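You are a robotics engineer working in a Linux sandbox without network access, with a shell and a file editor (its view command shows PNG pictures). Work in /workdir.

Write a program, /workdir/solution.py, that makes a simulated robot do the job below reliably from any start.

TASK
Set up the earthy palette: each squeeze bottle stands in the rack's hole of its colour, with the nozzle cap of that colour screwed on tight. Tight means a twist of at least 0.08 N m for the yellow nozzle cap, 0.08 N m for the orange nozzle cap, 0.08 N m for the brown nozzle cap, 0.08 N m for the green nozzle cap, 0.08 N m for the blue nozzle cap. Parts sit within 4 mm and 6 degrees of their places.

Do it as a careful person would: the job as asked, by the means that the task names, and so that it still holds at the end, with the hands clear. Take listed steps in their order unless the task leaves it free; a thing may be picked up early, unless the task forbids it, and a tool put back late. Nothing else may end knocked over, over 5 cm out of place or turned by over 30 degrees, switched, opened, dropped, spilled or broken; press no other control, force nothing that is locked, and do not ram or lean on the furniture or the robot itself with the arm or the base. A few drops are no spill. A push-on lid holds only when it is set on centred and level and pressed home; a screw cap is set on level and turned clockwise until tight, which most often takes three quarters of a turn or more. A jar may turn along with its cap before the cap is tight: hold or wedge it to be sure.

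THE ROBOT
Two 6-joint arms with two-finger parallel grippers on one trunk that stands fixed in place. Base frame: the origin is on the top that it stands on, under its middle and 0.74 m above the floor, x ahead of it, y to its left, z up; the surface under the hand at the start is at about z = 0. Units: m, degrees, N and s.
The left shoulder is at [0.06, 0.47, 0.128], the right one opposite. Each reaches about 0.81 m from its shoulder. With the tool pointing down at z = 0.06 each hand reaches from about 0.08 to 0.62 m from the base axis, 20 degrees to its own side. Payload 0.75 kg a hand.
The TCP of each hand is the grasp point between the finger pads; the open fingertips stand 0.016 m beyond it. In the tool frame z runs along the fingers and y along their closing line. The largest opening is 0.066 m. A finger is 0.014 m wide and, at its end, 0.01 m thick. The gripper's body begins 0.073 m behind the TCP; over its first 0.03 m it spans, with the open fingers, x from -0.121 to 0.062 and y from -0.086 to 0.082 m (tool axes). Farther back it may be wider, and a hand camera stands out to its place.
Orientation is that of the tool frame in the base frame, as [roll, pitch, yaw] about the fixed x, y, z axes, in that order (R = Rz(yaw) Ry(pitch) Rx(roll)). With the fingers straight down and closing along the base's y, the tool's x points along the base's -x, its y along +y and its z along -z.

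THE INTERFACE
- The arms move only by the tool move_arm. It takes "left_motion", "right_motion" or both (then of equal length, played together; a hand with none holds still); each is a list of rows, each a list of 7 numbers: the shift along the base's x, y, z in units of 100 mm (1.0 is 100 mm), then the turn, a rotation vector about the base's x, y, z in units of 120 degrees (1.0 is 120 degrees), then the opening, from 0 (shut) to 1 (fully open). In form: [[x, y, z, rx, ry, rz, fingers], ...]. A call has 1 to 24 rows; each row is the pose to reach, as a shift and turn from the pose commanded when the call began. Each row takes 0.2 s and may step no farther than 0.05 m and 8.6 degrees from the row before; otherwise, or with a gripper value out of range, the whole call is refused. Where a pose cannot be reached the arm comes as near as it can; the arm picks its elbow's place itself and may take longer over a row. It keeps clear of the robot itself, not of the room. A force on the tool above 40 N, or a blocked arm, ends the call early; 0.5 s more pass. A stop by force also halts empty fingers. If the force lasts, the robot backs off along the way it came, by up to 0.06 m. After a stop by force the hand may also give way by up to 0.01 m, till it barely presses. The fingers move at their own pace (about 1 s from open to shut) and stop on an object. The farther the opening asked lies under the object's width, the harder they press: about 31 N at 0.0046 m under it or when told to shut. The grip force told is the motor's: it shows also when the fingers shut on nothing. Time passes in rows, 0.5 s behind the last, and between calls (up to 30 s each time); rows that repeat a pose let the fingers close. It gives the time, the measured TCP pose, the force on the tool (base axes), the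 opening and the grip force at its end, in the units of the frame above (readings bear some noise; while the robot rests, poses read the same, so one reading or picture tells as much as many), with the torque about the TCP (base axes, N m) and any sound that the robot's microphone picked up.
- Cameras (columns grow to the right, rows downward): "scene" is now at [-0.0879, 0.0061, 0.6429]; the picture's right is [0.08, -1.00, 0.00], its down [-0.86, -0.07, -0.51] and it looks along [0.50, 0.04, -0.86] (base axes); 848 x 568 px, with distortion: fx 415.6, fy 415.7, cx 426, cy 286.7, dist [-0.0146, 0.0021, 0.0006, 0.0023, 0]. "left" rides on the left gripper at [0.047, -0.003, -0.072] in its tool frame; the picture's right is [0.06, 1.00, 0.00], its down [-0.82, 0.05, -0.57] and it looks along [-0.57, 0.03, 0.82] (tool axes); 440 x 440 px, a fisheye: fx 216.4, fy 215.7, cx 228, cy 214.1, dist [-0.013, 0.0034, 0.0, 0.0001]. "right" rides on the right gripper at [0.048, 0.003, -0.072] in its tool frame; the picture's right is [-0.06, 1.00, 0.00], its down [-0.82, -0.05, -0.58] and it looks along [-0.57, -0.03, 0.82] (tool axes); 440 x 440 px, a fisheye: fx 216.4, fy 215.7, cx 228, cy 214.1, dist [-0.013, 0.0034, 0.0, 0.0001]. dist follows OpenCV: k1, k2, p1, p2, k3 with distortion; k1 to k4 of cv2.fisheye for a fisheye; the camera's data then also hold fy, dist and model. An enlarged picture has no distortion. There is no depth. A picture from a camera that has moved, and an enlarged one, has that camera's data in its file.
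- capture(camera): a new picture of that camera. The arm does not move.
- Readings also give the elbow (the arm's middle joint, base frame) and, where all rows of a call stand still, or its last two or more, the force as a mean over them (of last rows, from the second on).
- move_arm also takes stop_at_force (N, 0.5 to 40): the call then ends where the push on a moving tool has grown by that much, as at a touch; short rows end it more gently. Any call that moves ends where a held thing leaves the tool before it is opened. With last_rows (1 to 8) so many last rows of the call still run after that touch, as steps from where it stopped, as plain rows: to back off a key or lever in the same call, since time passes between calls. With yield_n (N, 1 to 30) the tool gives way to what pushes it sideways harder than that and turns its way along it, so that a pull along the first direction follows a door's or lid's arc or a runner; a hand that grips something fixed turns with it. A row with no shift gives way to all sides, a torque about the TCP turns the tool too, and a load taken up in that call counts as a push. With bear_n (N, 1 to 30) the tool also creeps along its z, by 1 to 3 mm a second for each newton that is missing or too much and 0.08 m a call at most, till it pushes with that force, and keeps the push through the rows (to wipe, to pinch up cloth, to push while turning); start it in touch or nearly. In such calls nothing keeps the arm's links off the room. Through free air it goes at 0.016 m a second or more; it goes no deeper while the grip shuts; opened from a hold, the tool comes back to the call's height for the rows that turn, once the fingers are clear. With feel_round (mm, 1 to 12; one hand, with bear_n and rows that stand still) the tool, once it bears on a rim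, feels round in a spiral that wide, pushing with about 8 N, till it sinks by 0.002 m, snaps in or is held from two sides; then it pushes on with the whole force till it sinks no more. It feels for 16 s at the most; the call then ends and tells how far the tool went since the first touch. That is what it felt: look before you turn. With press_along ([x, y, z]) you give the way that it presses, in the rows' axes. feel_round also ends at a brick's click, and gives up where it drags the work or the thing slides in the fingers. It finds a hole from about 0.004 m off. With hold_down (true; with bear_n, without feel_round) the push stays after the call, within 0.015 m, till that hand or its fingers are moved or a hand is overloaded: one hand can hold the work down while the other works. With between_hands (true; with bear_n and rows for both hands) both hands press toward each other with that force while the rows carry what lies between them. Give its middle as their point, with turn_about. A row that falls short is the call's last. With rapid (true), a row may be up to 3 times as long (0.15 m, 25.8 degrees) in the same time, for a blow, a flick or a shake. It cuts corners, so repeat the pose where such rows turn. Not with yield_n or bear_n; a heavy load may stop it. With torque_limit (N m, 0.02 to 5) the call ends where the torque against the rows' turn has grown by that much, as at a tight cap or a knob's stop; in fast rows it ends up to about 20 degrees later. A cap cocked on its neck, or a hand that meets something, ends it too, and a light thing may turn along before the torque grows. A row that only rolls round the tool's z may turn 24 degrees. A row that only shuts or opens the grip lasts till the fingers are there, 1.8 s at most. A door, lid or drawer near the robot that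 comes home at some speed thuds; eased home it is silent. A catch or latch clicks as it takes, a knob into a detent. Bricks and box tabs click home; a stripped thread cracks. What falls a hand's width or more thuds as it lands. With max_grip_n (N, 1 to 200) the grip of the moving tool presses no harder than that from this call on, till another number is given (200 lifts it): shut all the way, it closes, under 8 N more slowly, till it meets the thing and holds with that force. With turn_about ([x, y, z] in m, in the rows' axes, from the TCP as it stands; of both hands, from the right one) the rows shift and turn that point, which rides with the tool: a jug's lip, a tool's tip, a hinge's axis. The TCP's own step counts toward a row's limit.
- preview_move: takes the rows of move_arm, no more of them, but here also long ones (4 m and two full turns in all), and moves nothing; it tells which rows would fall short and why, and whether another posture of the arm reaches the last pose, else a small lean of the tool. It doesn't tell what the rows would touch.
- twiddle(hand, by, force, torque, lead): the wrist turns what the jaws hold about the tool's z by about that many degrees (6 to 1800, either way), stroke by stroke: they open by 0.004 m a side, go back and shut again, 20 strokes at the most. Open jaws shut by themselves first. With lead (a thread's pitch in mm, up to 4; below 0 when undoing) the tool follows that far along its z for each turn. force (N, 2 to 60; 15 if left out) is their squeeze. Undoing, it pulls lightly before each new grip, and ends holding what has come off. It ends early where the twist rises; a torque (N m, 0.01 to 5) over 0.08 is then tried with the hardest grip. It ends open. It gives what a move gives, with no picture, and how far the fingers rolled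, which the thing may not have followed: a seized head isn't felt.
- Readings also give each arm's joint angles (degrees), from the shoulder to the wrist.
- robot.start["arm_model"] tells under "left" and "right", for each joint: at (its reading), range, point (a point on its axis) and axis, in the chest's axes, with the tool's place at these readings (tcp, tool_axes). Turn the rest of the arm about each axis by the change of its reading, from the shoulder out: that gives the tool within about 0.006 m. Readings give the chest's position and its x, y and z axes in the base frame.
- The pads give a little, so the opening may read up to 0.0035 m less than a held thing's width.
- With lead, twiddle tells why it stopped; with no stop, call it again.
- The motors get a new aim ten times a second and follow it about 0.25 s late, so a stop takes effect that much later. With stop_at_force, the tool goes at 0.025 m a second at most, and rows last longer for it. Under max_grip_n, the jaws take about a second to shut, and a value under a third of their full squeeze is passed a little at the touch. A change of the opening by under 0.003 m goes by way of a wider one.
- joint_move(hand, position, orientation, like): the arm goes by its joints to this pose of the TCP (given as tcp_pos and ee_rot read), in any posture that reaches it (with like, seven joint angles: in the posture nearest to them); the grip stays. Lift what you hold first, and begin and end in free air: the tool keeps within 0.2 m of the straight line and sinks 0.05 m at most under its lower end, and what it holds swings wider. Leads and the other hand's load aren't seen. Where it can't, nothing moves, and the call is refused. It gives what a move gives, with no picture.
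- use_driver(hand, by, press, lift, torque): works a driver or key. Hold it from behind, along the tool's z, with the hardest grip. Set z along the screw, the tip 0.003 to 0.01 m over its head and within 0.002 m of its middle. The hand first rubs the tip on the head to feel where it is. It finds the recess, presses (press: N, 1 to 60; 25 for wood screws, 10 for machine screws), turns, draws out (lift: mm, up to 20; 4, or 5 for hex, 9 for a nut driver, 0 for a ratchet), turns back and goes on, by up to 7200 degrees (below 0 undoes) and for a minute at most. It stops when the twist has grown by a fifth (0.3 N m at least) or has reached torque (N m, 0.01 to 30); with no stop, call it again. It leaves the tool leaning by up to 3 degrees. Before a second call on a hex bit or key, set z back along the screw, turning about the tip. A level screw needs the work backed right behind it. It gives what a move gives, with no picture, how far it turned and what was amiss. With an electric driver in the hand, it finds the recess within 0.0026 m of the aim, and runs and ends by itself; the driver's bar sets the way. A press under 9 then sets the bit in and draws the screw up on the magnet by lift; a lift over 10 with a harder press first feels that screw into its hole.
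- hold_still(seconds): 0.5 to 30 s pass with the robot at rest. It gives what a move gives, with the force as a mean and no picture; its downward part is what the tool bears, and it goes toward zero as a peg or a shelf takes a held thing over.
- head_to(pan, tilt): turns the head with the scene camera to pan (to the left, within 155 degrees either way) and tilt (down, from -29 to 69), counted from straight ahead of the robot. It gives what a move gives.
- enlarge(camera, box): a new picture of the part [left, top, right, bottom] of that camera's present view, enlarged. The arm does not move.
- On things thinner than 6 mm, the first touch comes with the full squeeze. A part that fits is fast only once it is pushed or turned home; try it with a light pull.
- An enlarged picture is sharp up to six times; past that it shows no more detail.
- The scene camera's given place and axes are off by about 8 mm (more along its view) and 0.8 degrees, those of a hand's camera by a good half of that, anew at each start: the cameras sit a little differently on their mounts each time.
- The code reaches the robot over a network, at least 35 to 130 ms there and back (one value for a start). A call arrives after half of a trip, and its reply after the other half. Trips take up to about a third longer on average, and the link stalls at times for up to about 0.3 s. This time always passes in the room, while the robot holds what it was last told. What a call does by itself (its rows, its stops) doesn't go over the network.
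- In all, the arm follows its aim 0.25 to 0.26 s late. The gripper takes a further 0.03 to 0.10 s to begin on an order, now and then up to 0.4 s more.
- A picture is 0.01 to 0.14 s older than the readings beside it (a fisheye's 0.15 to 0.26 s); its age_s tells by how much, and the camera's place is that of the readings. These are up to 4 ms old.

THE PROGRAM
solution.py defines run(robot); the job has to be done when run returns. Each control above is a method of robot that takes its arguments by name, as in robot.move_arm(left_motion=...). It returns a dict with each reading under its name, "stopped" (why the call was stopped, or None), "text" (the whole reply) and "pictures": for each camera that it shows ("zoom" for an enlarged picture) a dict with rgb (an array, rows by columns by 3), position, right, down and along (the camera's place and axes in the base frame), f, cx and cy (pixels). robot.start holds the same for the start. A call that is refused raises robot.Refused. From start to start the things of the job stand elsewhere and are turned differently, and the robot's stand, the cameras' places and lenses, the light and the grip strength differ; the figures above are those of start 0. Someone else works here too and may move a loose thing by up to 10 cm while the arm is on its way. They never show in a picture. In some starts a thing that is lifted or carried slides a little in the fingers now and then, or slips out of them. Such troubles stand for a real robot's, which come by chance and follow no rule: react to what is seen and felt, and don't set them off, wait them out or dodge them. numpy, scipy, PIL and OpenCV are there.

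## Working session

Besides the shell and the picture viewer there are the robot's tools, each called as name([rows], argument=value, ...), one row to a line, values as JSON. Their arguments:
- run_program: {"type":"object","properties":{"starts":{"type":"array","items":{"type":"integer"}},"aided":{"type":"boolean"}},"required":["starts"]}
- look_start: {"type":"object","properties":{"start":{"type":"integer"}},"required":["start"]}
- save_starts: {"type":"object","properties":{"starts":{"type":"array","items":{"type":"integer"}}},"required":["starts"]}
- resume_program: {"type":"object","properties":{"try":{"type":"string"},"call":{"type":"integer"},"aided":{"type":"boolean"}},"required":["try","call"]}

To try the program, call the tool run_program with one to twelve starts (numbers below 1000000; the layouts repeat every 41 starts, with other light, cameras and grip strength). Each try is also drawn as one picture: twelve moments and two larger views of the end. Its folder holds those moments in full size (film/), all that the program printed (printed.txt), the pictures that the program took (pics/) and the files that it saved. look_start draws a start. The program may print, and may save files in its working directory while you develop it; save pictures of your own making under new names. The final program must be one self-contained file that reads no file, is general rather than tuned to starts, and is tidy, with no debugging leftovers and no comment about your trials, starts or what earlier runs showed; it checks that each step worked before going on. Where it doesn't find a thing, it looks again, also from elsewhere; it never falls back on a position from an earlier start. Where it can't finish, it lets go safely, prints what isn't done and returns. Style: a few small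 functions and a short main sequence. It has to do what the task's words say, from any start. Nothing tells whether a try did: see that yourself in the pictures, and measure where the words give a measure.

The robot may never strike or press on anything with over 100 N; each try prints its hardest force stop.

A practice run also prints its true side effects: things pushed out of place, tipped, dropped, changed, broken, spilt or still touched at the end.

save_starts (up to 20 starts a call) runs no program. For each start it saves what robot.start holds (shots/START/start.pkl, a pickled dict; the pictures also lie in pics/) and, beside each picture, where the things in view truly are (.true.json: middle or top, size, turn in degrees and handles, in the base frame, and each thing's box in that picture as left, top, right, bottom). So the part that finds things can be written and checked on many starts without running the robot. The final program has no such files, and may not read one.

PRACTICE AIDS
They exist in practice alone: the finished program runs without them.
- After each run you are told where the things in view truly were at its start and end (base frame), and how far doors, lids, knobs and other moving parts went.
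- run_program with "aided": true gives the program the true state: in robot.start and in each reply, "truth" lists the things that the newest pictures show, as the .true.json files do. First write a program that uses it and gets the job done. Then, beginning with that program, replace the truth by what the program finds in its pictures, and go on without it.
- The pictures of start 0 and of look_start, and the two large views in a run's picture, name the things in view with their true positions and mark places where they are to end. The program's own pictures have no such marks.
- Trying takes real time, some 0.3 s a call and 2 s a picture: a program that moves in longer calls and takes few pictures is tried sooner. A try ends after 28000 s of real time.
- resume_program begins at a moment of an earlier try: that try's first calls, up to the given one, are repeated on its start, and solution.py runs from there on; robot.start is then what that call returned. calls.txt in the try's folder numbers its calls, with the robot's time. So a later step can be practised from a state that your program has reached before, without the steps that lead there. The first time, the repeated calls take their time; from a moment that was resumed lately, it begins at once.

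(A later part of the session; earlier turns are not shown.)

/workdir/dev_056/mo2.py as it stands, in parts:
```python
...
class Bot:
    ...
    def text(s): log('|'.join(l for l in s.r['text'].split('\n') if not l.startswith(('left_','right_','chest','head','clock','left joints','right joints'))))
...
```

View /workdir/runs/058_start653/film.png

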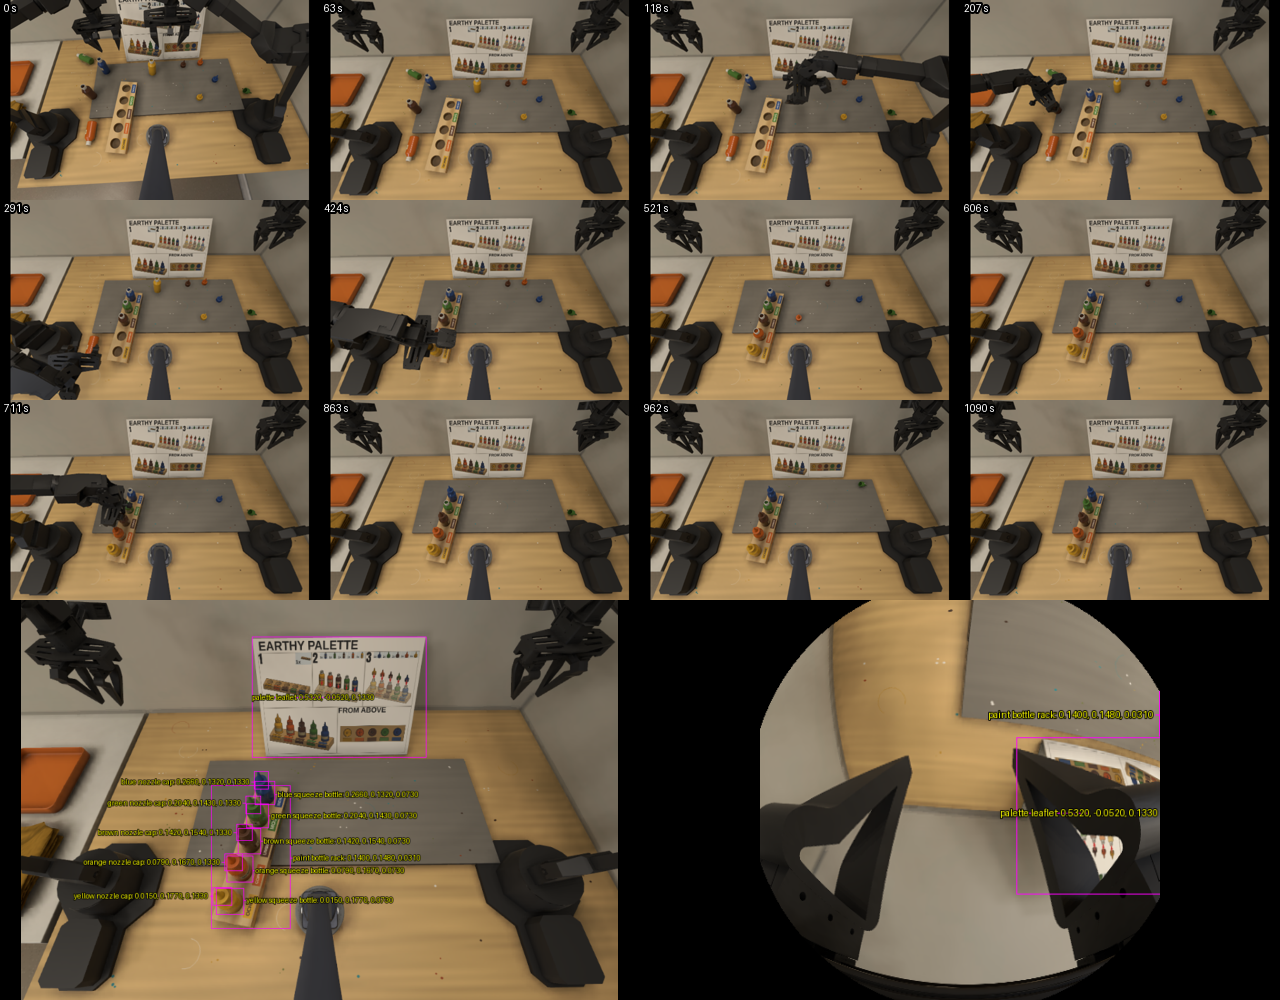

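View /workdir/runs/058_start670/film.png

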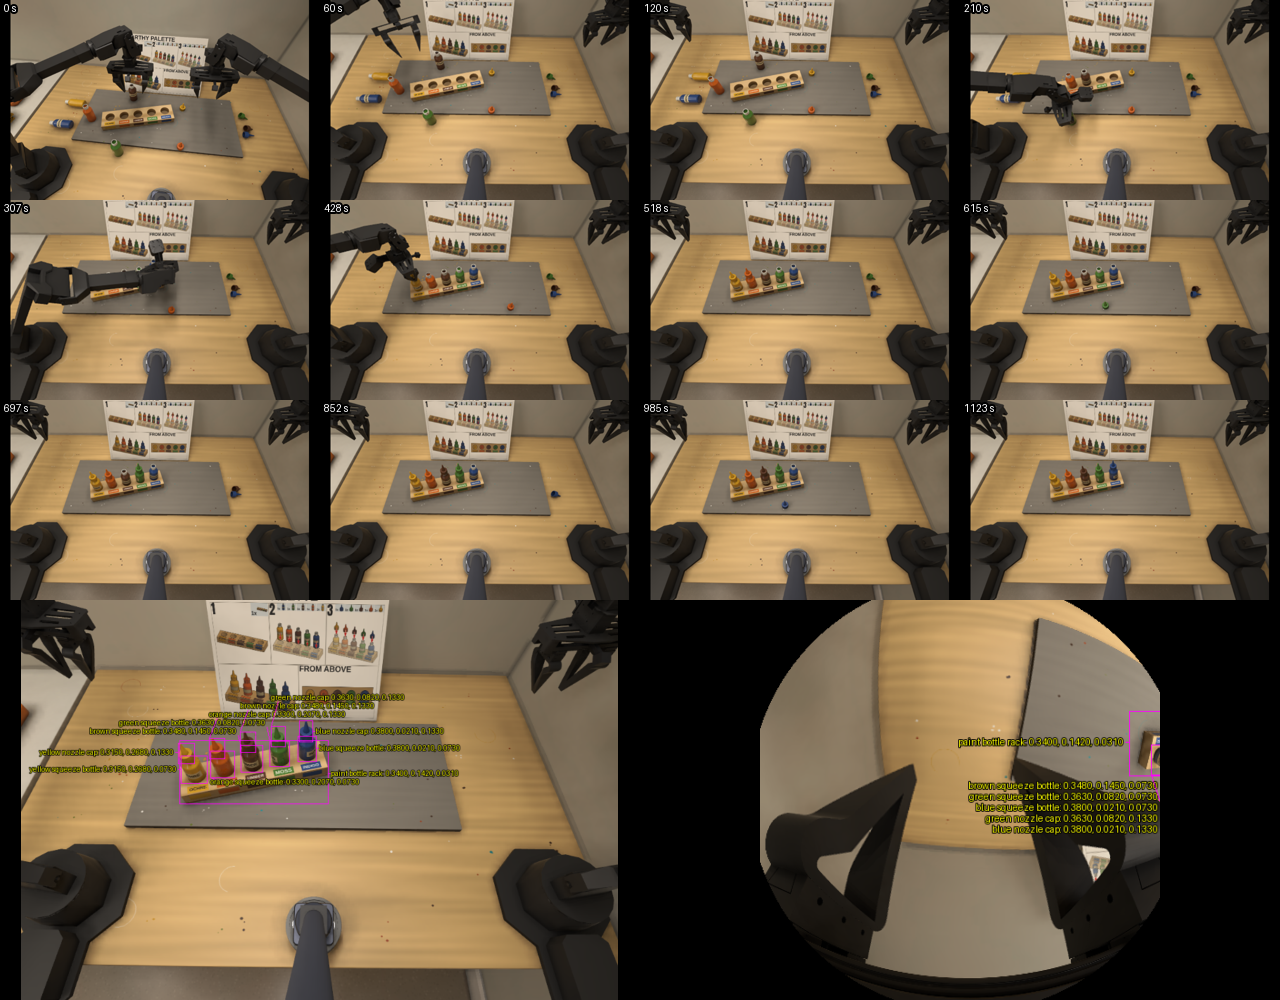

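```bash
cd /workdir; ls runs/058_start653 | head; wc -l runs/058_start653/calls.txt; grep -n -i "stop\|reach" runs/058_start653/calls.txt | head; head -5 runs/058_start653/calls.txt | cut -c1-300
```

```text
calls.txt
film
film.png
pics
printed.txt
solution.py
584 runs/058_start653/calls.txt
1 1.6 s joint_move
2 3.5 s joint_move
3 4.7 s head_to
4 5.1 s capture
5 8.1 s enlarge
```

```bash
cd /workdir/runs; for s in 653 670 685 673; do echo == $s; grep -n joint_move 058_start$s/calls.txt | awk '{print $1,$2,$3,$4}' | tr '\n' ';'; echo; done; ls 058_start653/pics | head -20; ls 058_start653/pics | wc -l
```

```text
== 653
1:1 1.6 s joint_move;2:2 3.5 s joint_move;462:462 862.1 s joint_move;463:463 863.1 s joint_move;472:472 882.4 s joint_move;473:473 883.2 s joint_move;481:481 899.9 s joint_move;482:482 900.7 s joint_move;
== 670
1:1 1.6 s joint_move;2:2 3.2 s joint_move;170:170 339.1 s joint_move;171:171 339.9 s joint_move;414:414 769.5 s joint_move;415:415 770.3 s joint_move;585:585 1068.3 s joint_move;586:586 1069.1 s joint_move;
== 685
1:1 1.7 s joint_move;2:2 3.3 s joint_move;351:351 644.3 s joint_move;352:352 645.1 s joint_move;
== 673
1:1 1.6 s joint_move;2:2 3.3 s joint_move;445:445 852.1 s joint_move;446:446 853.0 s joint_move;
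000_left.json
000_left.png
000_right.json
000_right.png
000_scene.json
000_scene.png
004_scene.json
004_scene.png
005_zoom.json
005_zoom.png
006_scene.json
006_scene.png
008_left.json
008_left.png
013_left.json
013_left.png
015_left.json
015_left.png
018_left.json
018_left.png
238
```

```bash
cd /workdir/runs; sed -n 445,500p 058_start653/calls.txt | awk '{printf "%s:%s:%s ", $1,$2,$4}'; echo; echo; sed -n 560,590p 058_start670/calls.txt | awk '{printf "%s:%s:%s ", $1,$2,$4}'; echo; echo; sed -n 158,172p 058_start670/calls.txt | awk '{printf "%s:%s:%s ", $1,$2,$4}'; echo; echo; sed -n 338,353p 058_start685/calls.txt | awk '{printf "%s:%s:%s ", $1,$2,$4}'; echo; ls 058_start653/pics | grep png | awk -F_ '$1>=440 && $1<=510' | tr '\n' ' '; echo; ls 058_start670/pics | grep png | awk -F_ '($1>=555 && $1<=590)||($1>=155 && $1<=175)' | tr '\n' ' '; echo;  ls 058_start685/pics | grep png | awk -F_ '($1>=335 && $1<=356)' | tr '\n' ' '
```

```text
445:830.8:move_arm 446:831.6:move_arm 447:832.9:move_arm 448:833.9:move_arm 449:835.7:move_arm 450:838.7:move_arm 451:839.1:capture 452:847.5:move_arm 453:848.0:capture 454:851.6:move_arm 455:852.7:move_arm 456:854.0:move_arm 457:855.0:move_arm 458:855.9:move_arm 459:857.1:move_arm 460:858.8:move_arm 461:861.3:move_arm 462:862.1:joint_move 463:863.1:joint_move 464:863.5:capture 465:863.9:enlarge 466:872.7:move_arm 467:873.1:capture 468:876.5:move_arm 469:877.6:move_arm 470:879.2:move_arm 471:881.5:move_arm 472:882.4:joint_move 473:883.2:joint_move 474:883.6:capture 475:890.4:move_arm 476:890.8:capture 477:894.0:move_arm 478:895.0:move_arm 479:896.7:move_arm 480:899.0:move_arm 481:899.9:joint_move 482:900.7:joint_move 483:901.1:capture 484:934.7:move_arm 485:935.2:capture 486:936.6:preview_move 487:936.8:preview_move 488:936.9:preview_move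 489:937.9:move_arm 490:939.3:move_arm 491:940.4:move_arm 492:941.2:move_arm 493:942.0:move_arm 494:943.1:move_arm 495:945.0:move_arm 496:945.4:capture 497:948.2:move_arm 498:948.7:capture 499:950.7:move_arm 500:951.9:move_arm 

560:1026.9:move_arm 561:1028.2:move_arm 562:1031.8:move_arm 563:1032.9:move_arm 564:1033.9:move_arm 565:1037.5:move_arm 566:1038.5:move_arm 567:1039.6:move_arm 568:1040.8:move_arm 569:1044.3:move_arm 570:1045.6:move_arm 571:1046.5:move_arm 572:1050.2:move_arm 573:1051.2:move_arm 574:1052.1:move_arm 575:1053.1:move_arm 576:1054.0:move_arm 577:1055.0:move_arm 578:1056.2:move_arm 579:1057.1:move_arm 580:1058.8:move_arm 581:1059.7:move_arm 582:1060.7:move_arm 583:1062.6:move_arm 584:1067.5:move_arm 585:1068.3:joint_move 586:1069.1:joint_move 587:1069.4:capture 588:1074.4:move_arm 589:1074.8:capture 590:1076.2:move_arm 

158:315.1:move_arm 159:318.9:move_arm 160:319.3:capture 161:325.5:move_arm 162:325.8:capture 163:327.4:preview_move 164:328.4:move_arm 165:329.7:move_arm 166:330.7:move_arm 167:332.1:move_arm 168:334.0:move_arm 169:338.2:move_arm 170:339.1:joint_move 171:339.9:joint_move 172:340.2:capture 

338:621.1:move_arm 339:622.7:move_arm 340:627.4:move_arm 341:627.8:capture 342:632.1:move_arm 343:632.5:capture 344:634.0:preview_move 345:635.0:move_arm 346:636.4:move_arm 347:637.4:move_arm 348:638.8:move_arm 349:640.6:move_arm 350:643.5:move_arm 351:644.3:joint_move 352:645.1:joint_move 353:645.5:capture 
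440_scene.png 442_left.png 449_left.png 451_left.png 461_scene.png 463_left.png 492_scene.png 494_right.png 505_scene.png 506_zoom.png 508_right.png 
162_scene.png 164_left.png 172_left.png 175_left.png 555_right.png 562_right.png 565_right.png 573_scene.png 574_zoom.png 576_left.png 583_left.png 585_left.png 
341_scene.png 344_right.png 
```

```bash
cd /workdir/runs; for s in 653 670 685; do python - <<E
import os,re
calls=[l.split() for l in open('058_start$s/calls.txt')]
shots=[(int(c[0]),c[1],c[3]) for c in calls if c[3] in('capture','enlarge')]
pics=sorted(p for p in os.listdir('058_start$s/pics') if p.endswith('png') and not p.startswith('000'))
print($s,len(shots),len(pics))
lo={653:[(438,500)],670:[(158,175),(540,592)],685:[(338,356)]}[$s]
if len(shots)==len(pics):
  for a,p in zip(shots,pics):
    if any(l<=a[0]<=h for l,h in lo): print(a,p)
else: print(shots[:8],pics[:8],shots[-5:],pics[-5:])
E
done
```

```text
653 116 116
(451, '839.1', 'capture') 492_scene.png
(453, '848.0', 'capture') 494_right.png
(464, '863.5', 'capture') 505_scene.png
(465, '863.9', 'enlarge') 506_zoom.png
(467, '873.1', 'capture') 508_right.png
(474, '883.6', 'capture') 515_scene.png
(476, '890.8', 'capture') 517_right.png
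(483, '901.1', 'capture') 524_scene.png
(485, '935.2', 'capture') 526_right.png
(496, '945.4', 'capture') 537_right.png
(498, '948.7', 'capture') 539_right.png
670 120 120
(160, '319.3', 'capture') 188_scene.png
(162, '325.8', 'capture') 190_left.png
(172, '340.2', 'capture') 201_scene.png
(173, '340.7', 'enlarge') 202_zoom.png
(175, '352.9', 'capture') 204_right.png
(541, '998.5', 'capture') 583_left.png
(543, '1001.7', 'capture') 585_left.png
(554, '1016.5', 'capture') 596_scene.png
(556, '1021.9', 'capture') 598_left.png
(587, '1069.4', 'capture') 629_scene.png
(589, '1074.8', 'capture') 631_left.png
685 104 104
(341, '627.8', 'capture') 380_scene.png
(343, '632.5', 'capture') 382_right.png
(353, '645.5', 'capture') 392_scene.png
(354, '645.9', 'enlarge') 393_zoom.png
(356, '651.5', 'capture') 395_right.png
```

```bash
cd /workdir/runs; python - <<'E'
from PIL import Image, ImageDraw
rows=[('058_start653',['492_scene','494_right','505_scene','508_right','526_right']),
('058_start670',['188_scene','190_left','201_scene','598_left','629_scene']),
('058_start685',['380_scene','382_right','392_scene','395_right'])]
H=300
W=max(sum(int(H*(848/568 if 'scene' in p else 1)) for p in ps) for _,ps in rows)
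im=Image.new('RGB',(W,H*3))
d=ImageDraw.Draw(im)
for r,(f,ps) in enumerate(rows):
    x=0
    for p in ps:
        a=Image.open(f'{f}/pics/{p}.png').convert('RGB'); w=int(H*a.width/a.height)
        im.paste(a.resize((w,H)),(x,r*H)); d.text((x+3,r*H+3),f[-3:]+' '+p,fill=(255,255,0)); x+=w
im.save('/workdir/dev/m58.png'); print(im.size)
E
```

```text
(1941, 900)
```

View /workdir/dev/m58.png

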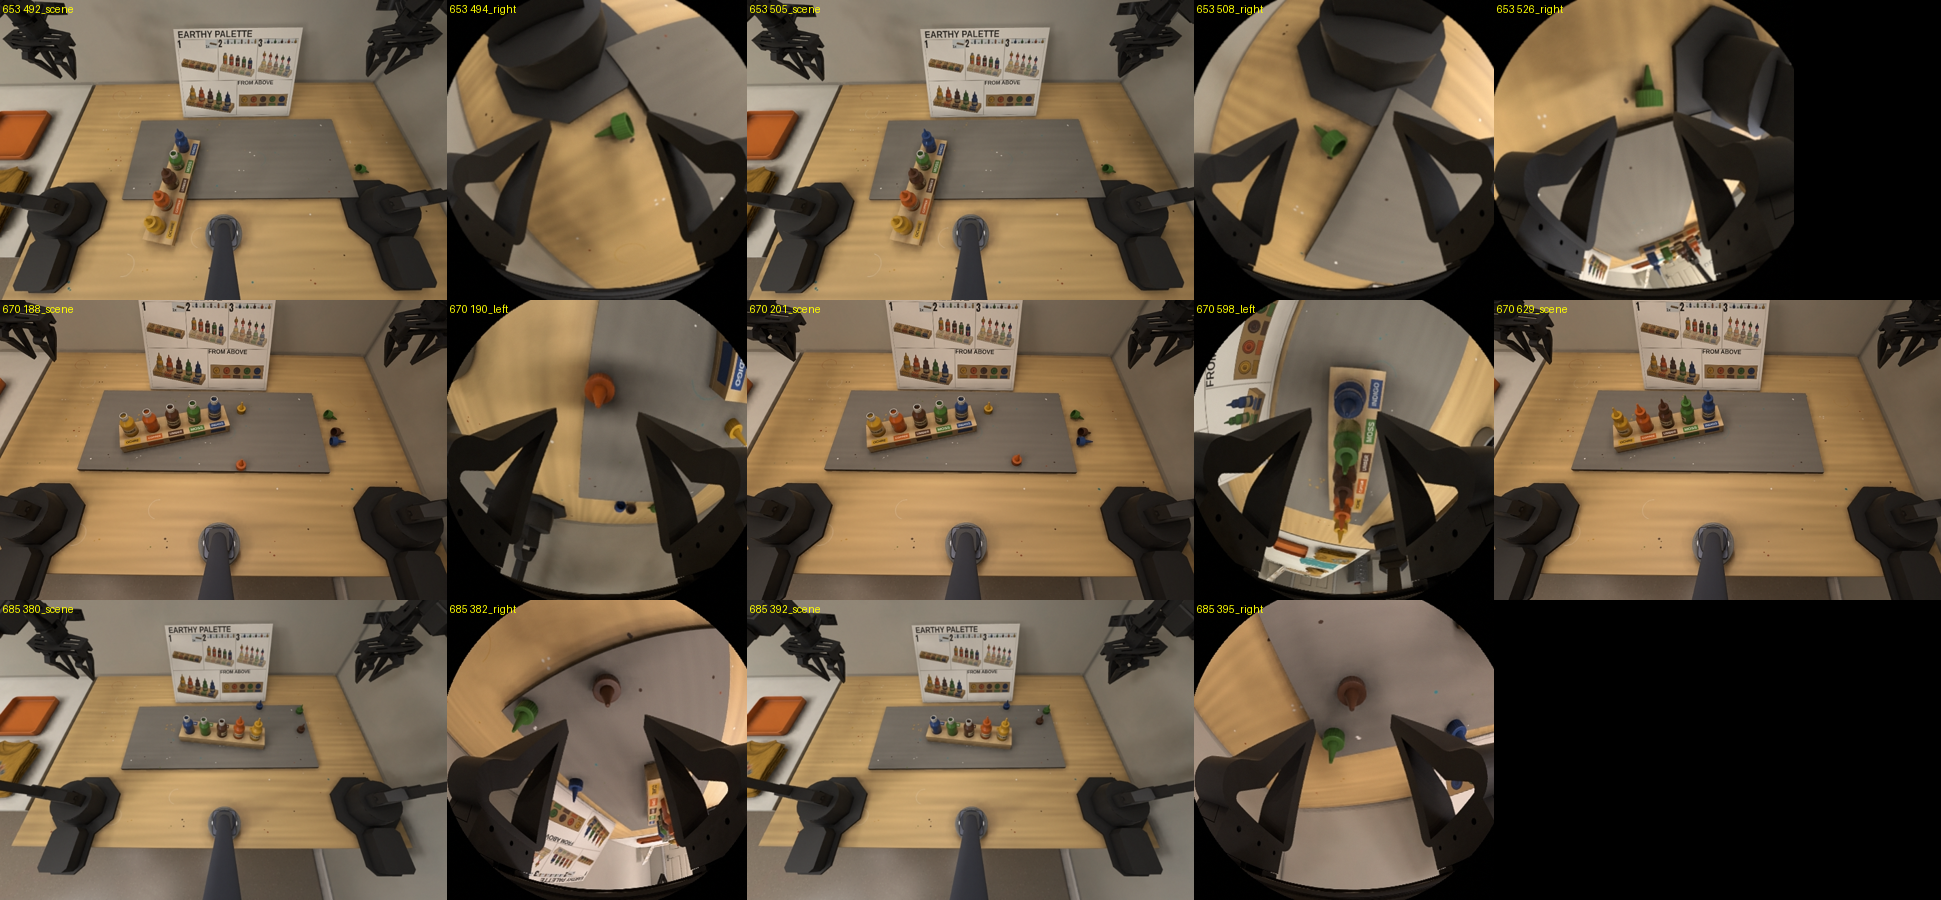

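run_program(starts=[697,698,699,700,702,703,704,705,706,707,710,712], aided=false)

```text
start 697: the program ran to its end; ended at 900 s after 508 calls; force stops 0; side effects: none; picture: runs/059_start697/film.png
truly, at the start (base frame, m): paint bottle rack middle [0.291, 0.047, 0.031], turned -89.0 degrees; yellow squeeze bottle middle [0.273, 0.299, 0.065], turned -119.0 degrees; orange squeeze bottle middle [0.393, 0.288, 0.065], turned 68.0 degrees; brown squeeze bottle middle [0.517, 0.376, 0.02], turned 90.0 degrees; green squeeze bottle middle [0.206, 0.216, 0.065], turned 15.0 degrees; blue squeeze bottle middle [0.368, 0.18, 0.065], turned 107.0 degrees; yellow nozzle cap middle [0.149, -0.286, 0.037], turned -125.0 degrees; orange nozzle cap middle [0.399, -0.082, 0.037], turned -39.0 degrees; brown nozzle cap middle [0.386, 0.096, 0.037], turned -14.0 degrees; green nozzle cap middle [0.346, -0.32, 0.037], turned -178.0 degrees; blue nozzle cap middle [0.431, -0.312, 0.037], turned -121.0 degrees; bottle work board middle [0.298, 0.047, 0.007], turned -89.0 degrees; palette leaflet middle [0.573, 0.029, 0.133], turned -89.0 degrees
truly, at the end (base frame, m): paint bottle rack middle [0.29, 0.047, 0.031], turned -89.0 degrees; yellow squeeze bottle middle [0.294, 0.174, 0.073], turned 71.0 degrees; orange squeeze bottle middle [0.295, 0.112, 0.073], turned -111.0 degrees; brown squeeze bottle middle [0.296, 0.048, 0.073], turned 1.0 degrees; green squeeze bottle middle [0.296, -0.017, 0.073], turned 21.0 degrees; blue squeeze bottle middle [0.297, -0.082, 0.073], turned 137.0 degrees; yellow nozzle cap middle [0.294, 0.174, 0.133], turned -22.0 degrees; orange nozzle cap middle [0.295, 0.112, 0.133], turned 28.0 degrees; brown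 nozzle cap middle [0.296, 0.048, 0.133], turned -142.0 degrees; green nozzle cap middle [0.296, -0.017, 0.133], turned 128.0 degrees; blue nozzle cap middle [0.297, -0.082, 0.133], turned -128.0 degrees
Setback: the brown bottle is no longer there
Done.

start 698: the program ran to its end; ended at 864 s after 504 calls; force stops 0; side effects: none; picture: runs/059_start698/film.png
truly, at the start (base frame, m): paint bottle rack middle [0.302, -0.002, 0.031], turned -90.0 degrees; yellow squeeze bottle middle [0.389, 0.017, 0.065], turned -164.0 degrees; orange squeeze bottle middle [0.358, 0.434, 0.02], turned 0.0 degrees; brown squeeze bottle middle [0.123, 0.088, 0.051], turned -10.0 degrees; green squeeze bottle middle [0.385, 0.279, 0.065], turned 162.0 degrees; blue squeeze bottle middle [0.228, 0.399, 0.051], turned -131.0 degrees; yellow nozzle cap middle [0.197, -0.164, 0.037], turned -136.0 degrees; orange nozzle cap middle [0.415, -0.133, 0.037], turned 65.0 degrees; brown nozzle cap middle [0.18, -0.076, 0.037], turned 101.0 degrees; green nozzle cap middle [0.361, -0.199, 0.037], turned 125.0 degrees; blue nozzle cap middle [0.241, -0.347, 0.037], turned -143.0 degrees; bottle work board middle [0.309, -0.002, 0.007], turned -90.0 degrees; palette leaflet middle [0.578, -0.025, 0.133], turned -91.0 degrees
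truly, at the end (base frame, m): paint bottle rack middle [0.302, -0.005, 0.031], turned -90.0 degrees; yellow squeeze bottle middle [0.311, 0.123, 0.073], turned 171.0 degrees; orange squeeze bottle middle [0.31, 0.059, 0.073], turned -153.0 degrees; brown squeeze bottle middle [0.31, -0.006, 0.073], turned 30.0 degrees; green squeeze bottle middle [0.309, -0.07, 0.073], turned 180.0 degrees; blue squeeze bottle middle [0.308, -0.134, 0.073], turned -106.0 degrees; yellow nozzle cap middle [0.311, 0.123, 0.133], turned -10.0 degrees; orange nozzle cap middle [0.31, 0.059, 0.133], turned -156.0 degrees; brown nozzle cap middle [0.31, -0.006, 0.133], turned 19.0 degrees; green nozzle cap middle [0.309, -0.07, 0.133], turned 59.0 degrees; blue nozzle cap middle [0.308, -0.134, 0.133], turned -142.0 degrees
Done.

start 699: the program ran to its end; ended at 851 s after 499 calls; force stops 0; side effects: none; picture: runs/059_start699/film.png
truly, at the start (base frame, m): paint bottle rack middle [0.244, 0.144, 0.031], turned 178.0 degrees; yellow squeeze bottle middle [0.445, 0.042, 0.065], turned 101.0 degrees; orange squeeze bottle middle [0.361, 0.331, 0.065], turned -48.0 degrees; brown squeeze bottle middle [0.19, 0.373, 0.065], turned 96.0 degrees; green squeeze bottle middle [0.46, 0.332, 0.065], turned 62.0 degrees; blue squeeze bottle middle [0.56, 0.397, 0.02], turned 91.0 degrees; yellow nozzle cap middle [0.276, 0.041, 0.037], turned 65.0 degrees; orange nozzle cap middle [0.214, -0.002, 0.037], turned 30.0 degrees; brown nozzle cap middle [0.35, -0.327, 0.037], turned 120.0 degrees; green nozzle cap middle [0.212, -0.223, 0.037], turned 73.0 degrees; blue nozzle cap middle [0.209, -0.094, 0.037], turned -70.0 degrees; bottle work board middle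 [0.342, 0.039, 0.007], turned -89.0 degrees; palette leaflet middle [0.625, 0.039, 0.133], turned -90.0 degrees
truly, at the end (base frame, m): paint bottle rack middle [0.243, 0.146, 0.031], turned 179.0 degrees; yellow squeeze bottle middle [0.371, 0.137, 0.073], turned -19.0 degrees; orange squeeze bottle middle [0.307, 0.138, 0.073], turned -90.0 degrees; brown squeeze bottle middle [0.244, 0.139, 0.073], turned 105.0 degrees; green squeeze bottle middle [0.18, 0.141, 0.073], turned -14.0 degrees; blue squeeze bottle middle [0.116, 0.143, 0.073], turned 46.0 degrees; yellow nozzle cap middle [0.371, 0.137, 0.133], turned 71.0 degrees; orange nozzle cap middle [0.307, 0.138, 0.133], turned 37.0 degrees; brown nozzle cap middle [0.244, 0.139, 0.133], turned -163.0 degrees; green nozzle cap middle [0.18, 0.141, 0.133], turned 27.0 degrees; blue nozzle cap middle [0.116, 0.143, 0.133], turned -149.0 degrees
Done.

start 700: the program ran to its end; ended at 994 s after 572 calls; force stops 0; side effects: none; picture: runs/059_start700/film.png
truly, at the start (base frame, m): paint bottle rack middle [0.318, 0.028, 0.031], turned 134.0 degrees; yellow squeeze bottle middle [0.59, 0.296, 0.02], turned -90.0 degrees; orange squeeze bottle middle [0.29, 0.443, 0.02], turned -3.0 degrees; brown squeeze bottle middle [0.349, 0.297, 0.065], turned -41.0 degrees; green squeeze bottle middle [0.485, 0.446, 0.02], turned -18.0 degrees; blue squeeze bottle middle [0.416, 0.241, 0.065], turned 61.0 degrees; yellow nozzle cap middle [0.322, -0.289, 0.037], turned -104.0 degrees; orange nozzle cap middle [0.305, -0.354, 0.037], turned -36.0 degrees; brown nozzle cap middle [0.552, -0.354, 0.014], turned 88.0 degrees; green nozzle cap middle [0.377, -0.211, 0.037], turned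 -153.0 degrees; blue nozzle cap middle [0.21, -0.242, 0.037], turned 136.0 degrees; bottle work board middle [0.352, -0.014, 0.007], turned -91.0 degrees; palette leaflet middle [0.627, -0.052, 0.133], turned -90.0 degrees
truly, at the end (base frame, m): paint bottle rack middle [0.317, 0.028, 0.031], turned 134.0 degrees; yellow squeeze bottle middle [0.401, -0.07, 0.073], turned 51.0 degrees; orange squeeze bottle middle [0.356, -0.024, 0.073], turned 179.0 degrees; brown squeeze bottle middle [0.311, 0.024, 0.073], turned -90.0 degrees; green squeeze bottle middle [0.266, 0.07, 0.073], turned 23.0 degrees; blue squeeze bottle middle [0.222, 0.115, 0.073], turned -24.0 degrees; yellow nozzle cap middle [0.401, -0.07, 0.133], turned -165.0 degrees; orange nozzle cap middle [0.356, -0.024, 0.133], turned -97.0 degrees; brown nozzle cap middle [0.311, 0.024, 0.133], turned 31.0 degrees; green nozzle cap middle [0.266, 0.07, 0.133], turned -165.0 degrees; blue nozzle cap middle [0.222, 0.115, 0.133], turned 122.0 degrees; folded yellow t-shirt middle [0.209, 0.739, 0.031], turned -89.0 degrees; folded yellow t-shirt middle [0.2, 0.742, 0.01], turned -91.0 degrees
Done.

start 702: the program ran to its end; ended at 902 s after 511 calls; force stops 0; side effects: none; picture: runs/059_start702/film.png
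truly, at the start (base frame, m): paint bottle rack middle [0.244, 0.006, 0.031], turned -91.0 degrees; yellow squeeze bottle middle [0.449, 0.309, 0.051], turned 96.0 degrees; orange squeeze bottle middle [0.341, 0.152, 0.065], turned 75.0 degrees; brown squeeze bottle middle [0.117, 0.035, 0.065], turned 59.0 degrees; green squeeze bottle middle [0.116, 0.126, 0.065], turned -161.0 degrees; blue squeeze bottle middle [0.346, 0.218, 0.065], turned 1.0 degrees; yellow nozzle cap middle [0.362, -0.122, 0.037], turned 53.0 degrees; orange nozzle cap middle [0.365, -0.309, 0.037], turned 96.0 degrees; brown nozzle cap middle [0.391, -0.014, 0.037], turned 166.0 degrees; green nozzle cap middle [0.102, -0.203, 0.037], turned -87.0 degrees; blue nozzle cap middle [0.131, -0.115, 0.037], turned -175.0 degrees; bottle work board middle [0.251, 0.006, 0.007], turned -91.0 degrees; palette leaflet middle [0.525, 0.047, 0.133], turned -89.0 degrees
truly, at the end (base frame, m): paint bottle rack middle [0.244, 0.006, 0.031], turned -91.0 degrees; yellow squeeze bottle middle [0.252, 0.134, 0.073], turned 59.0 degrees; orange squeeze bottle middle [0.251, 0.071, 0.073], turned 51.0 degrees; brown squeeze bottle middle [0.251, 0.007, 0.073], turned 33.0 degrees; green squeeze bottle middle [0.251, -0.059, 0.073], turned 119.0 degrees; blue squeeze bottle middle [0.249, -0.123, 0.073], turned -131.0 degrees; yellow nozzle cap middle [0.252, 0.134, 0.133], turned -133.0 degrees; orange nozzle cap middle [0.251, 0.071, 0.133], turned -76.0 degrees; brown nozzle cap middle [0.251, 0.007, 0.133], turned 136.0 degrees; green nozzle cap middle [0.251, -0.059, 0.133], turned 97.0 degrees; blue nozzle cap middle [0.249, -0.123, 0.133], turned 74.0 degrees; palette leaflet middle [0.525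, 0.047, 0.133], turned -89.0 degrees
Setback: the brown cap is no longer there
Done.

start 703: the program ran to its end; ended at 942 s after 552 calls; force stops 0; side effects: none; picture: runs/059_start703/film.png
truly, at the start (base frame, m): paint bottle rack middle [0.331, -0.067, 0.031], turned -102.0 degrees; yellow squeeze bottle middle [0.347, 0.228, 0.065], turned -19.0 degrees; orange squeeze bottle middle [0.238, 0.248, 0.065], turned 129.0 degrees; brown squeeze bottle middle [0.088, 0.264, 0.02], turned 92.0 degrees; green squeeze bottle middle [0.549, 0.303, 0.02], turned 89.0 degrees; blue squeeze bottle middle [0.171, 0.135, 0.065], turned -60.0 degrees; yellow nozzle cap middle [0.076, -0.237, 0.011], turned -152.0 degrees; orange nozzle cap middle [0.328, -0.293, 0.037], turned 152.0 degrees; brown nozzle cap middle [0.169, -0.145, 0.037], turned 75.0 degrees; green nozzle cap middle [0.444, 0.015, 0.037], turned -165.0 degrees; blue nozzle cap middle [0.224, -0.272, 0.037], turned 110.0 degrees; bottle work board middle [0.309, -0.002, 0.007], turned -90.0 degrees; palette leaflet middle [0.577, -0.002, 0.133], turned -90.0 degrees
truly, at the end (base frame, m): paint bottle rack middle [0.331, -0.067, 0.031], turned -102.0 degrees; yellow squeeze bottle middle [0.364, 0.057, 0.073], turned -37.0 degrees; orange squeeze bottle middle [0.351, -0.007, 0.073], turned 126.0 degrees; brown squeeze bottle middle [0.337, -0.07, 0.073], turned -150.0 degrees; green squeeze bottle middle [0.324, -0.132, 0.073], turned 26.0 degrees; blue squeeze bottle middle [0.31, -0.195, 0.073], turned -72.0 degrees; yellow nozzle cap middle [0.364, 0.057, 0.133], turned -78.0 degrees; orange nozzle cap middle [0.351, -0.007, 0.133], turned 112.0 degrees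; brown nozzle cap middle [0.337, -0.07, 0.133], turned 53.0 degrees; green nozzle cap middle [0.324, -0.132, 0.133], turned 78.0 degrees; blue nozzle cap middle [0.31, -0.195, 0.133], turned 63.0 degrees
Done.

start 704: the program ran to its end; ended at 863 s after 483 calls; force stops 0; side effects: none; picture: runs/059_start704/film.png
truly, at the start (base frame, m): paint bottle rack middle [0.308, -0.033, 0.031], turned -112.0 degrees; yellow squeeze bottle middle [0.275, 0.18, 0.065], turned -71.0 degrees; orange squeeze bottle middle [0.265, 0.291, 0.065], turned 162.0 degrees; brown squeeze bottle middle [0.182, 0.302, 0.065], turned -10.0 degrees; green squeeze bottle middle [0.357, 0.365, 0.051], turned 73.0 degrees; blue squeeze bottle middle [0.077, 0.204, 0.051], turned 89.0 degrees; yellow nozzle cap middle [0.305, -0.456, 0.023], turned -14.0 degrees; orange nozzle cap middle [0.272, -0.406, 0.037], turned 88.0 degrees; brown nozzle cap middle [0.17, -0.064, 0.037], turned 82.0 degrees; green nozzle cap middle [0.386, -0.413, 0.037], turned -111.0 degrees; blue nozzle cap middle [0.109, -0.165, 0.037], turned -11.0 degrees; bottle work board middle [0.259, -0.052, 0.007], turned -90.0 degrees; palette leaflet middle [0.534, -0.065, 0.133], turned -91.0 degrees
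truly, at the end (base frame, m): paint bottle rack middle [0.308, -0.034, 0.031], turned -112.0 degrees; yellow squeeze bottle middle [0.363, 0.083, 0.073], turned -95.0 degrees; orange squeeze bottle middle [0.339, 0.024, 0.073], turned 131.0 degrees; brown squeeze bottle middle [0.315, -0.037, 0.073], turned 7.0 degrees; green squeeze bottle middle [0.291, -0.097, 0.073], turned 52.0 degrees; blue squeeze bottle middle [0.267, -0.155, 0.073], turned 72.0 degrees; yellow nozzle cap middle [0.363, 0.083, 0.133], turned 130.0 degrees; orange nozzle cap middle [0.339, 0.024, 0.133], turned 179.0 degrees; brown nozzle cap middle [0.315, -0.037, 0.133], turned 14.0 degrees; green nozzle cap middle [0.291, -0.097, 0.133], turned -85.0 degrees; blue nozzle cap middle [0.267, -0.155, 0.133], turned -51.0 degrees; palette leaflet middle [0.534, -0.065, 0.133], turned -91.0 degrees
Done.

start 705: the program ran to its end; ended at 1092 s after 580 calls; force stops 0; side effects: none; picture: runs/059_start705/film.png
truly, at the start (base frame, m): paint bottle rack middle [0.295, 0.017, 0.031], turned 46.0 degrees; yellow squeeze bottle middle [0.122, 0.222, 0.02], turned -88.0 degrees; orange squeeze bottle middle [0.542, 0.329, 0.051], turned 76.0 degrees; brown squeeze bottle middle [0.436, 0.207, 0.065], turned 44.0 degrees; green squeeze bottle middle [0.273, 0.211, 0.065], turned 33.0 degrees; blue squeeze bottle middle [0.227, 0.361, 0.065], turned -163.0 degrees; yellow nozzle cap middle [0.264, -0.373, 0.011], turned -6.0 degrees; orange nozzle cap middle [0.484, -0.213, 0.037], turned 11.0 degrees; brown nozzle cap middle [0.152, -0.282, 0.011], turned -148.0 degrees; green nozzle cap middle [0.537, -0.252, 0.023], turned -115.0 degrees; blue nozzle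 cap middle [0.429, -0.31, 0.037], turned 91.0 degrees; bottle work board middle [0.359, 0.048, 0.007], turned -90.0 degrees; palette leaflet middle [0.627, 0.048, 0.133], turned -90.0 degrees
truly, at the end (base frame, m): paint bottle rack middle [0.296, 0.016, 0.031], turned 46.0 degrees; yellow squeeze bottle middle [0.203, -0.072, 0.073], turned -161.0 degrees; orange squeeze bottle middle [0.246, -0.027, 0.073], turned 57.0 degrees; brown squeeze bottle middle [0.291, 0.022, 0.073], turned 68.0 degrees; green squeeze bottle middle [0.335, 0.067, 0.073], turned 31.0 degrees; blue squeeze bottle middle [0.38, 0.114, 0.073], turned 92.0 degrees; yellow nozzle cap middle [0.203, -0.072, 0.133], turned -139.0 degrees; orange nozzle cap middle [0.246, -0.027, 0.133], turned 16.0 degrees; brown nozzle cap middle [0.291, 0.022, 0.133], turned -107.0 degrees; green nozzle cap middle [0.335, 0.067, 0.133], turned -10.0 degrees; blue nozzle cap middle [0.38, 0.114, 0.133], turned 90.0 degrees
Setback: there is no free way for the left arm
Setback: the brown cap lies otherwise than expected
Done.

start 706: the program ran to its end; ended at 865 s after 489 calls; force stops 0; side effects: none; picture: runs/059_start706/film.png
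truly, at the start (base frame, m): paint bottle rack middle [0.291, -0.008, 0.031], turned -89.0 degrees; yellow squeeze bottle middle [0.448, 0.353, 0.065], turned 150.0 degrees; orange squeeze bottle middle [0.358, 0.21, 0.065], turned -144.0 degrees; brown squeeze bottle middle [0.414, 0.035, 0.065], turned 31.0 degrees; green squeeze bottle middle [0.051, 0.175, 0.02], turned -85.0 degrees; blue squeeze bottle middle [0.28, 0.321, 0.065], turned 3.0 degrees; yellow nozzle cap middle [0.274, -0.229, 0.037], turned -80.0 degrees; orange nozzle cap middle [0.421, -0.04, 0.037], turned -39.0 degrees; brown nozzle cap middle [0.174, -0.214, 0.037], turned -153.0 degrees; green nozzle cap middle [0.381, -0.096, 0.037], turned 89.0 degrees; blue nozzle cap middle [0.151, -0.028, 0.037], turned -88.0 degrees; bottle work board middle [0.298, -0.008, 0.007], turned -89.0 degrees; palette leaflet middle [0.587, 0.043, 0.133], turned -90.0 degrees
truly, at the end (base frame, m): paint bottle rack middle [0.291, -0.008, 0.031], turned -89.0 degrees; yellow squeeze bottle middle [0.296, 0.121, 0.073], turned 71.0 degrees; orange squeeze bottle middle [0.296, 0.057, 0.073], turned 147.0 degrees; brown squeeze bottle middle [0.297, -0.007, 0.073], turned 8.0 degrees; green squeeze bottle middle [0.3, -0.071, 0.073], turned 122.0 degrees; blue squeeze bottle middle [0.299, -0.135, 0.073], turned 9.0 degrees; yellow nozzle cap middle [0.296, 0.121, 0.133], turned -116.0 degrees; orange nozzle cap middle [0.296, 0.057, 0.133], turned 7.0 degrees; brown nozzle cap middle [0.297, -0.007, 0.133], turned 136.0 degrees; green nozzle cap middle [0.3, -0.071, 0.133], turned 30.0 degrees; blue nozzle cap middle [0.299, -0.135, 0.133], turned -136.0 degrees
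Done.

start 707: the program ran to its end; ended at 837 s after 497 calls; force stops 0; side effects: none; picture: runs/059_start707/film.png
truly, at the start (base frame, m): paint bottle rack middle [0.338, -0.032, 0.031], turned -79.0 degrees; yellow squeeze bottle middle [0.376, 0.366, 0.065], turned -31.0 degrees; orange squeeze bottle middle [0.284, 0.355, 0.065], turned 85.0 degrees; brown squeeze bottle middle [0.262, 0.204, 0.065], turned 53.0 degrees; green squeeze bottle middle [0.168, 0.29, 0.065], turned -171.0 degrees; blue squeeze bottle middle [0.052, -0.111, 0.02], turned -87.0 degrees; yellow nozzle cap middle [0.207, 0.002, 0.037], turned -101.0 degrees; orange nozzle cap middle [0.348, -0.351, 0.037], turned 21.0 degrees; brown nozzle cap middle [0.277, -0.411, 0.023], turned 175.0 degrees; green nozzle cap middle [0.135, -0.319, 0.037], turned 94.0 degrees; blue nozzle cap middle [0.264, -0.295, 0.037], turned 32.0 degrees; bottle work board middle [0.259, -0.002, 0.007], turned -90.0 degrees; palette leaflet middle [0.527, -0.002, 0.133], turned -90.0 degrees
truly, at the end (base frame, m): paint bottle rack middle [0.337, -0.032, 0.031], turned -79.0 degrees; yellow squeeze bottle middle [0.319, 0.094, 0.073], turned -115.0 degrees; orange squeeze bottle middle [0.331, 0.032, 0.073], turned -53.0 degrees; brown squeeze bottle middle [0.344, -0.032, 0.073], turned -6.0 degrees; green squeeze bottle middle [0.356, -0.095, 0.073], turned 172.0 degrees; blue squeeze bottle middle [0.368, -0.158, 0.073], turned 126.0 degrees; yellow nozzle cap middle [0.319, 0.094, 0.133], turned -117.0 degrees; orange nozzle cap middle [0.331, 0.032, 0.133], turned -7.0 degrees; brown nozzle cap middle [0.344, -0.032, 0.133], turned 51.0 degrees; green nozzle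 cap middle [0.356, -0.095, 0.133], turned 108.0 degrees; blue nozzle cap middle [0.368, -0.158, 0.133], turned -15.0 degrees
Done.

start 710: the program ran to its end; ended at 933 s after 532 calls; force stops 0; side effects: none; picture: runs/059_start710/film.png
truly, at the start (base frame, m): paint bottle rack middle [0.302, -0.002, 0.031], turned -90.0 degrees; yellow squeeze bottle middle [0.364, 0.298, 0.065], turned 46.0 degrees; orange squeeze bottle middle [0.084, 0.275, 0.02], turned -89.0 degrees; brown squeeze bottle middle [0.072, 0.13, 0.02], turned 90.0 degrees; green squeeze bottle middle [0.248, 0.359, 0.065], turned 15.0 degrees; blue squeeze bottle middle [0.39, 0.193, 0.065], turned 136.0 degrees; yellow nozzle cap middle [0.237, -0.418, 0.014], turned -4.0 degrees; orange nozzle cap middle [0.121, -0.184, 0.023], turned 112.0 degrees; brown nozzle cap middle [0.459, -0.279, 0.037], turned 0.0 degrees; green nozzle cap middle [0.174, -0.309, 0.037], turned -133.0 degrees; blue nozzle cap middle [0.324, -0.404, 0.023], turned -145.0 degrees; bottle work board middle [0.309, -0.002, 0.007], turned -90.0 degrees; palette leaflet middle [0.577, -0.002, 0.133], turned -90.0 degrees
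truly, at the end (base frame, m): paint bottle rack middle [0.301, -0.001, 0.031], turned -90.0 degrees; yellow squeeze bottle middle [0.307, 0.128, 0.073], turned -4.0 degrees; orange squeeze bottle middle [0.307, 0.064, 0.073], turned -147.0 degrees; brown squeeze bottle middle [0.307, 0.0, 0.073], turned -85.0 degrees; green squeeze bottle middle [0.307, -0.064, 0.073], turned -6.0 degrees; blue squeeze bottle middle [0.307, -0.128, 0.073], turned 55.0 degrees; yellow nozzle cap middle [0.307, 0.128, 0.133], turned 179.0 degrees; orange nozzle cap middle [0.307, 0.064, 0.133], turned -55.0 degrees; brown nozzle cap middle [0.307, 0.0, 0.133], turned -13.0 degrees; green nozzle cap middle [0.307, -0.064, 0.133], turned 109.0 degrees; blue nozzle cap middle [0.307, -0.128, 0.133], turned 167.0 degrees
Done.

start 712: the program ran to its end; ended at 822 s after 510 calls; force stops 0; side effects: none; picture: runs/059_start712/film.png
truly, at the start (base frame, m): paint bottle rack middle [0.294, -0.021, 0.031], turned -91.0 degrees; yellow squeeze bottle middle [0.344, 0.29, 0.065], turned -134.0 degrees; orange squeeze bottle middle [0.153, 0.223, 0.065], turned -176.0 degrees; brown squeeze bottle middle [0.406, 0.087, 0.065], turned -61.0 degrees; green squeeze bottle middle [0.197, 0.4, 0.051], turned 36.0 degrees; blue squeeze bottle middle [0.161, 0.131, 0.065], turned -8.0 degrees; yellow nozzle cap middle [0.439, -0.037, 0.037], turned 60.0 degrees; orange nozzle cap middle [0.316, -0.312, 0.037], turned -153.0 degrees; brown nozzle cap middle [0.428, -0.215, 0.037], turned 148.0 degrees; green nozzle cap middle [0.162, -0.204, 0.037], turned 66.0 degrees; blue nozzle cap middle [0.212, -0.359, 0.037], turned 37.0 degrees; bottle work board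 middle [0.301, -0.021, 0.007], turned -91.0 degrees; palette leaflet middle [0.577, -0.002, 0.133], turned -90.0 degrees
truly, at the end (base frame, m): paint bottle rack middle [0.294, -0.02, 0.031], turned -91.0 degrees; yellow squeeze bottle middle [0.302, 0.109, 0.073], turned 168.0 degrees; orange squeeze bottle middle [0.301, 0.044, 0.073], turned 159.0 degrees; brown squeeze bottle middle [0.3, -0.02, 0.073], turned -86.0 degrees; green squeeze bottle middle [0.299, -0.084, 0.073], turned 165.0 degrees; blue squeeze bottle middle [0.298, -0.148, 0.073], turned -22.0 degrees; yellow nozzle cap middle [0.302, 0.109, 0.133], turned 93.0 degrees; orange nozzle cap middle [0.301, 0.044, 0.133], turned 11.0 degrees; brown nozzle cap middle [0.3, -0.02, 0.133], turned 135.0 degrees; green nozzle cap middle [0.299, -0.084, 0.133], turned 20.0 degrees; blue nozzle cap middle [0.298, -0.148, 0.133], turned 37.0 degrees
Done.
```

```bash
cd /workdir; ls runs | tail -3; cmp solution.py runs/059_start712/solution.py && cmp solution.py dev_058/solution.py && echo "solution.py = tested file"
```

```text
059_start707
059_start710
059_start712
solution.py = tested file
```

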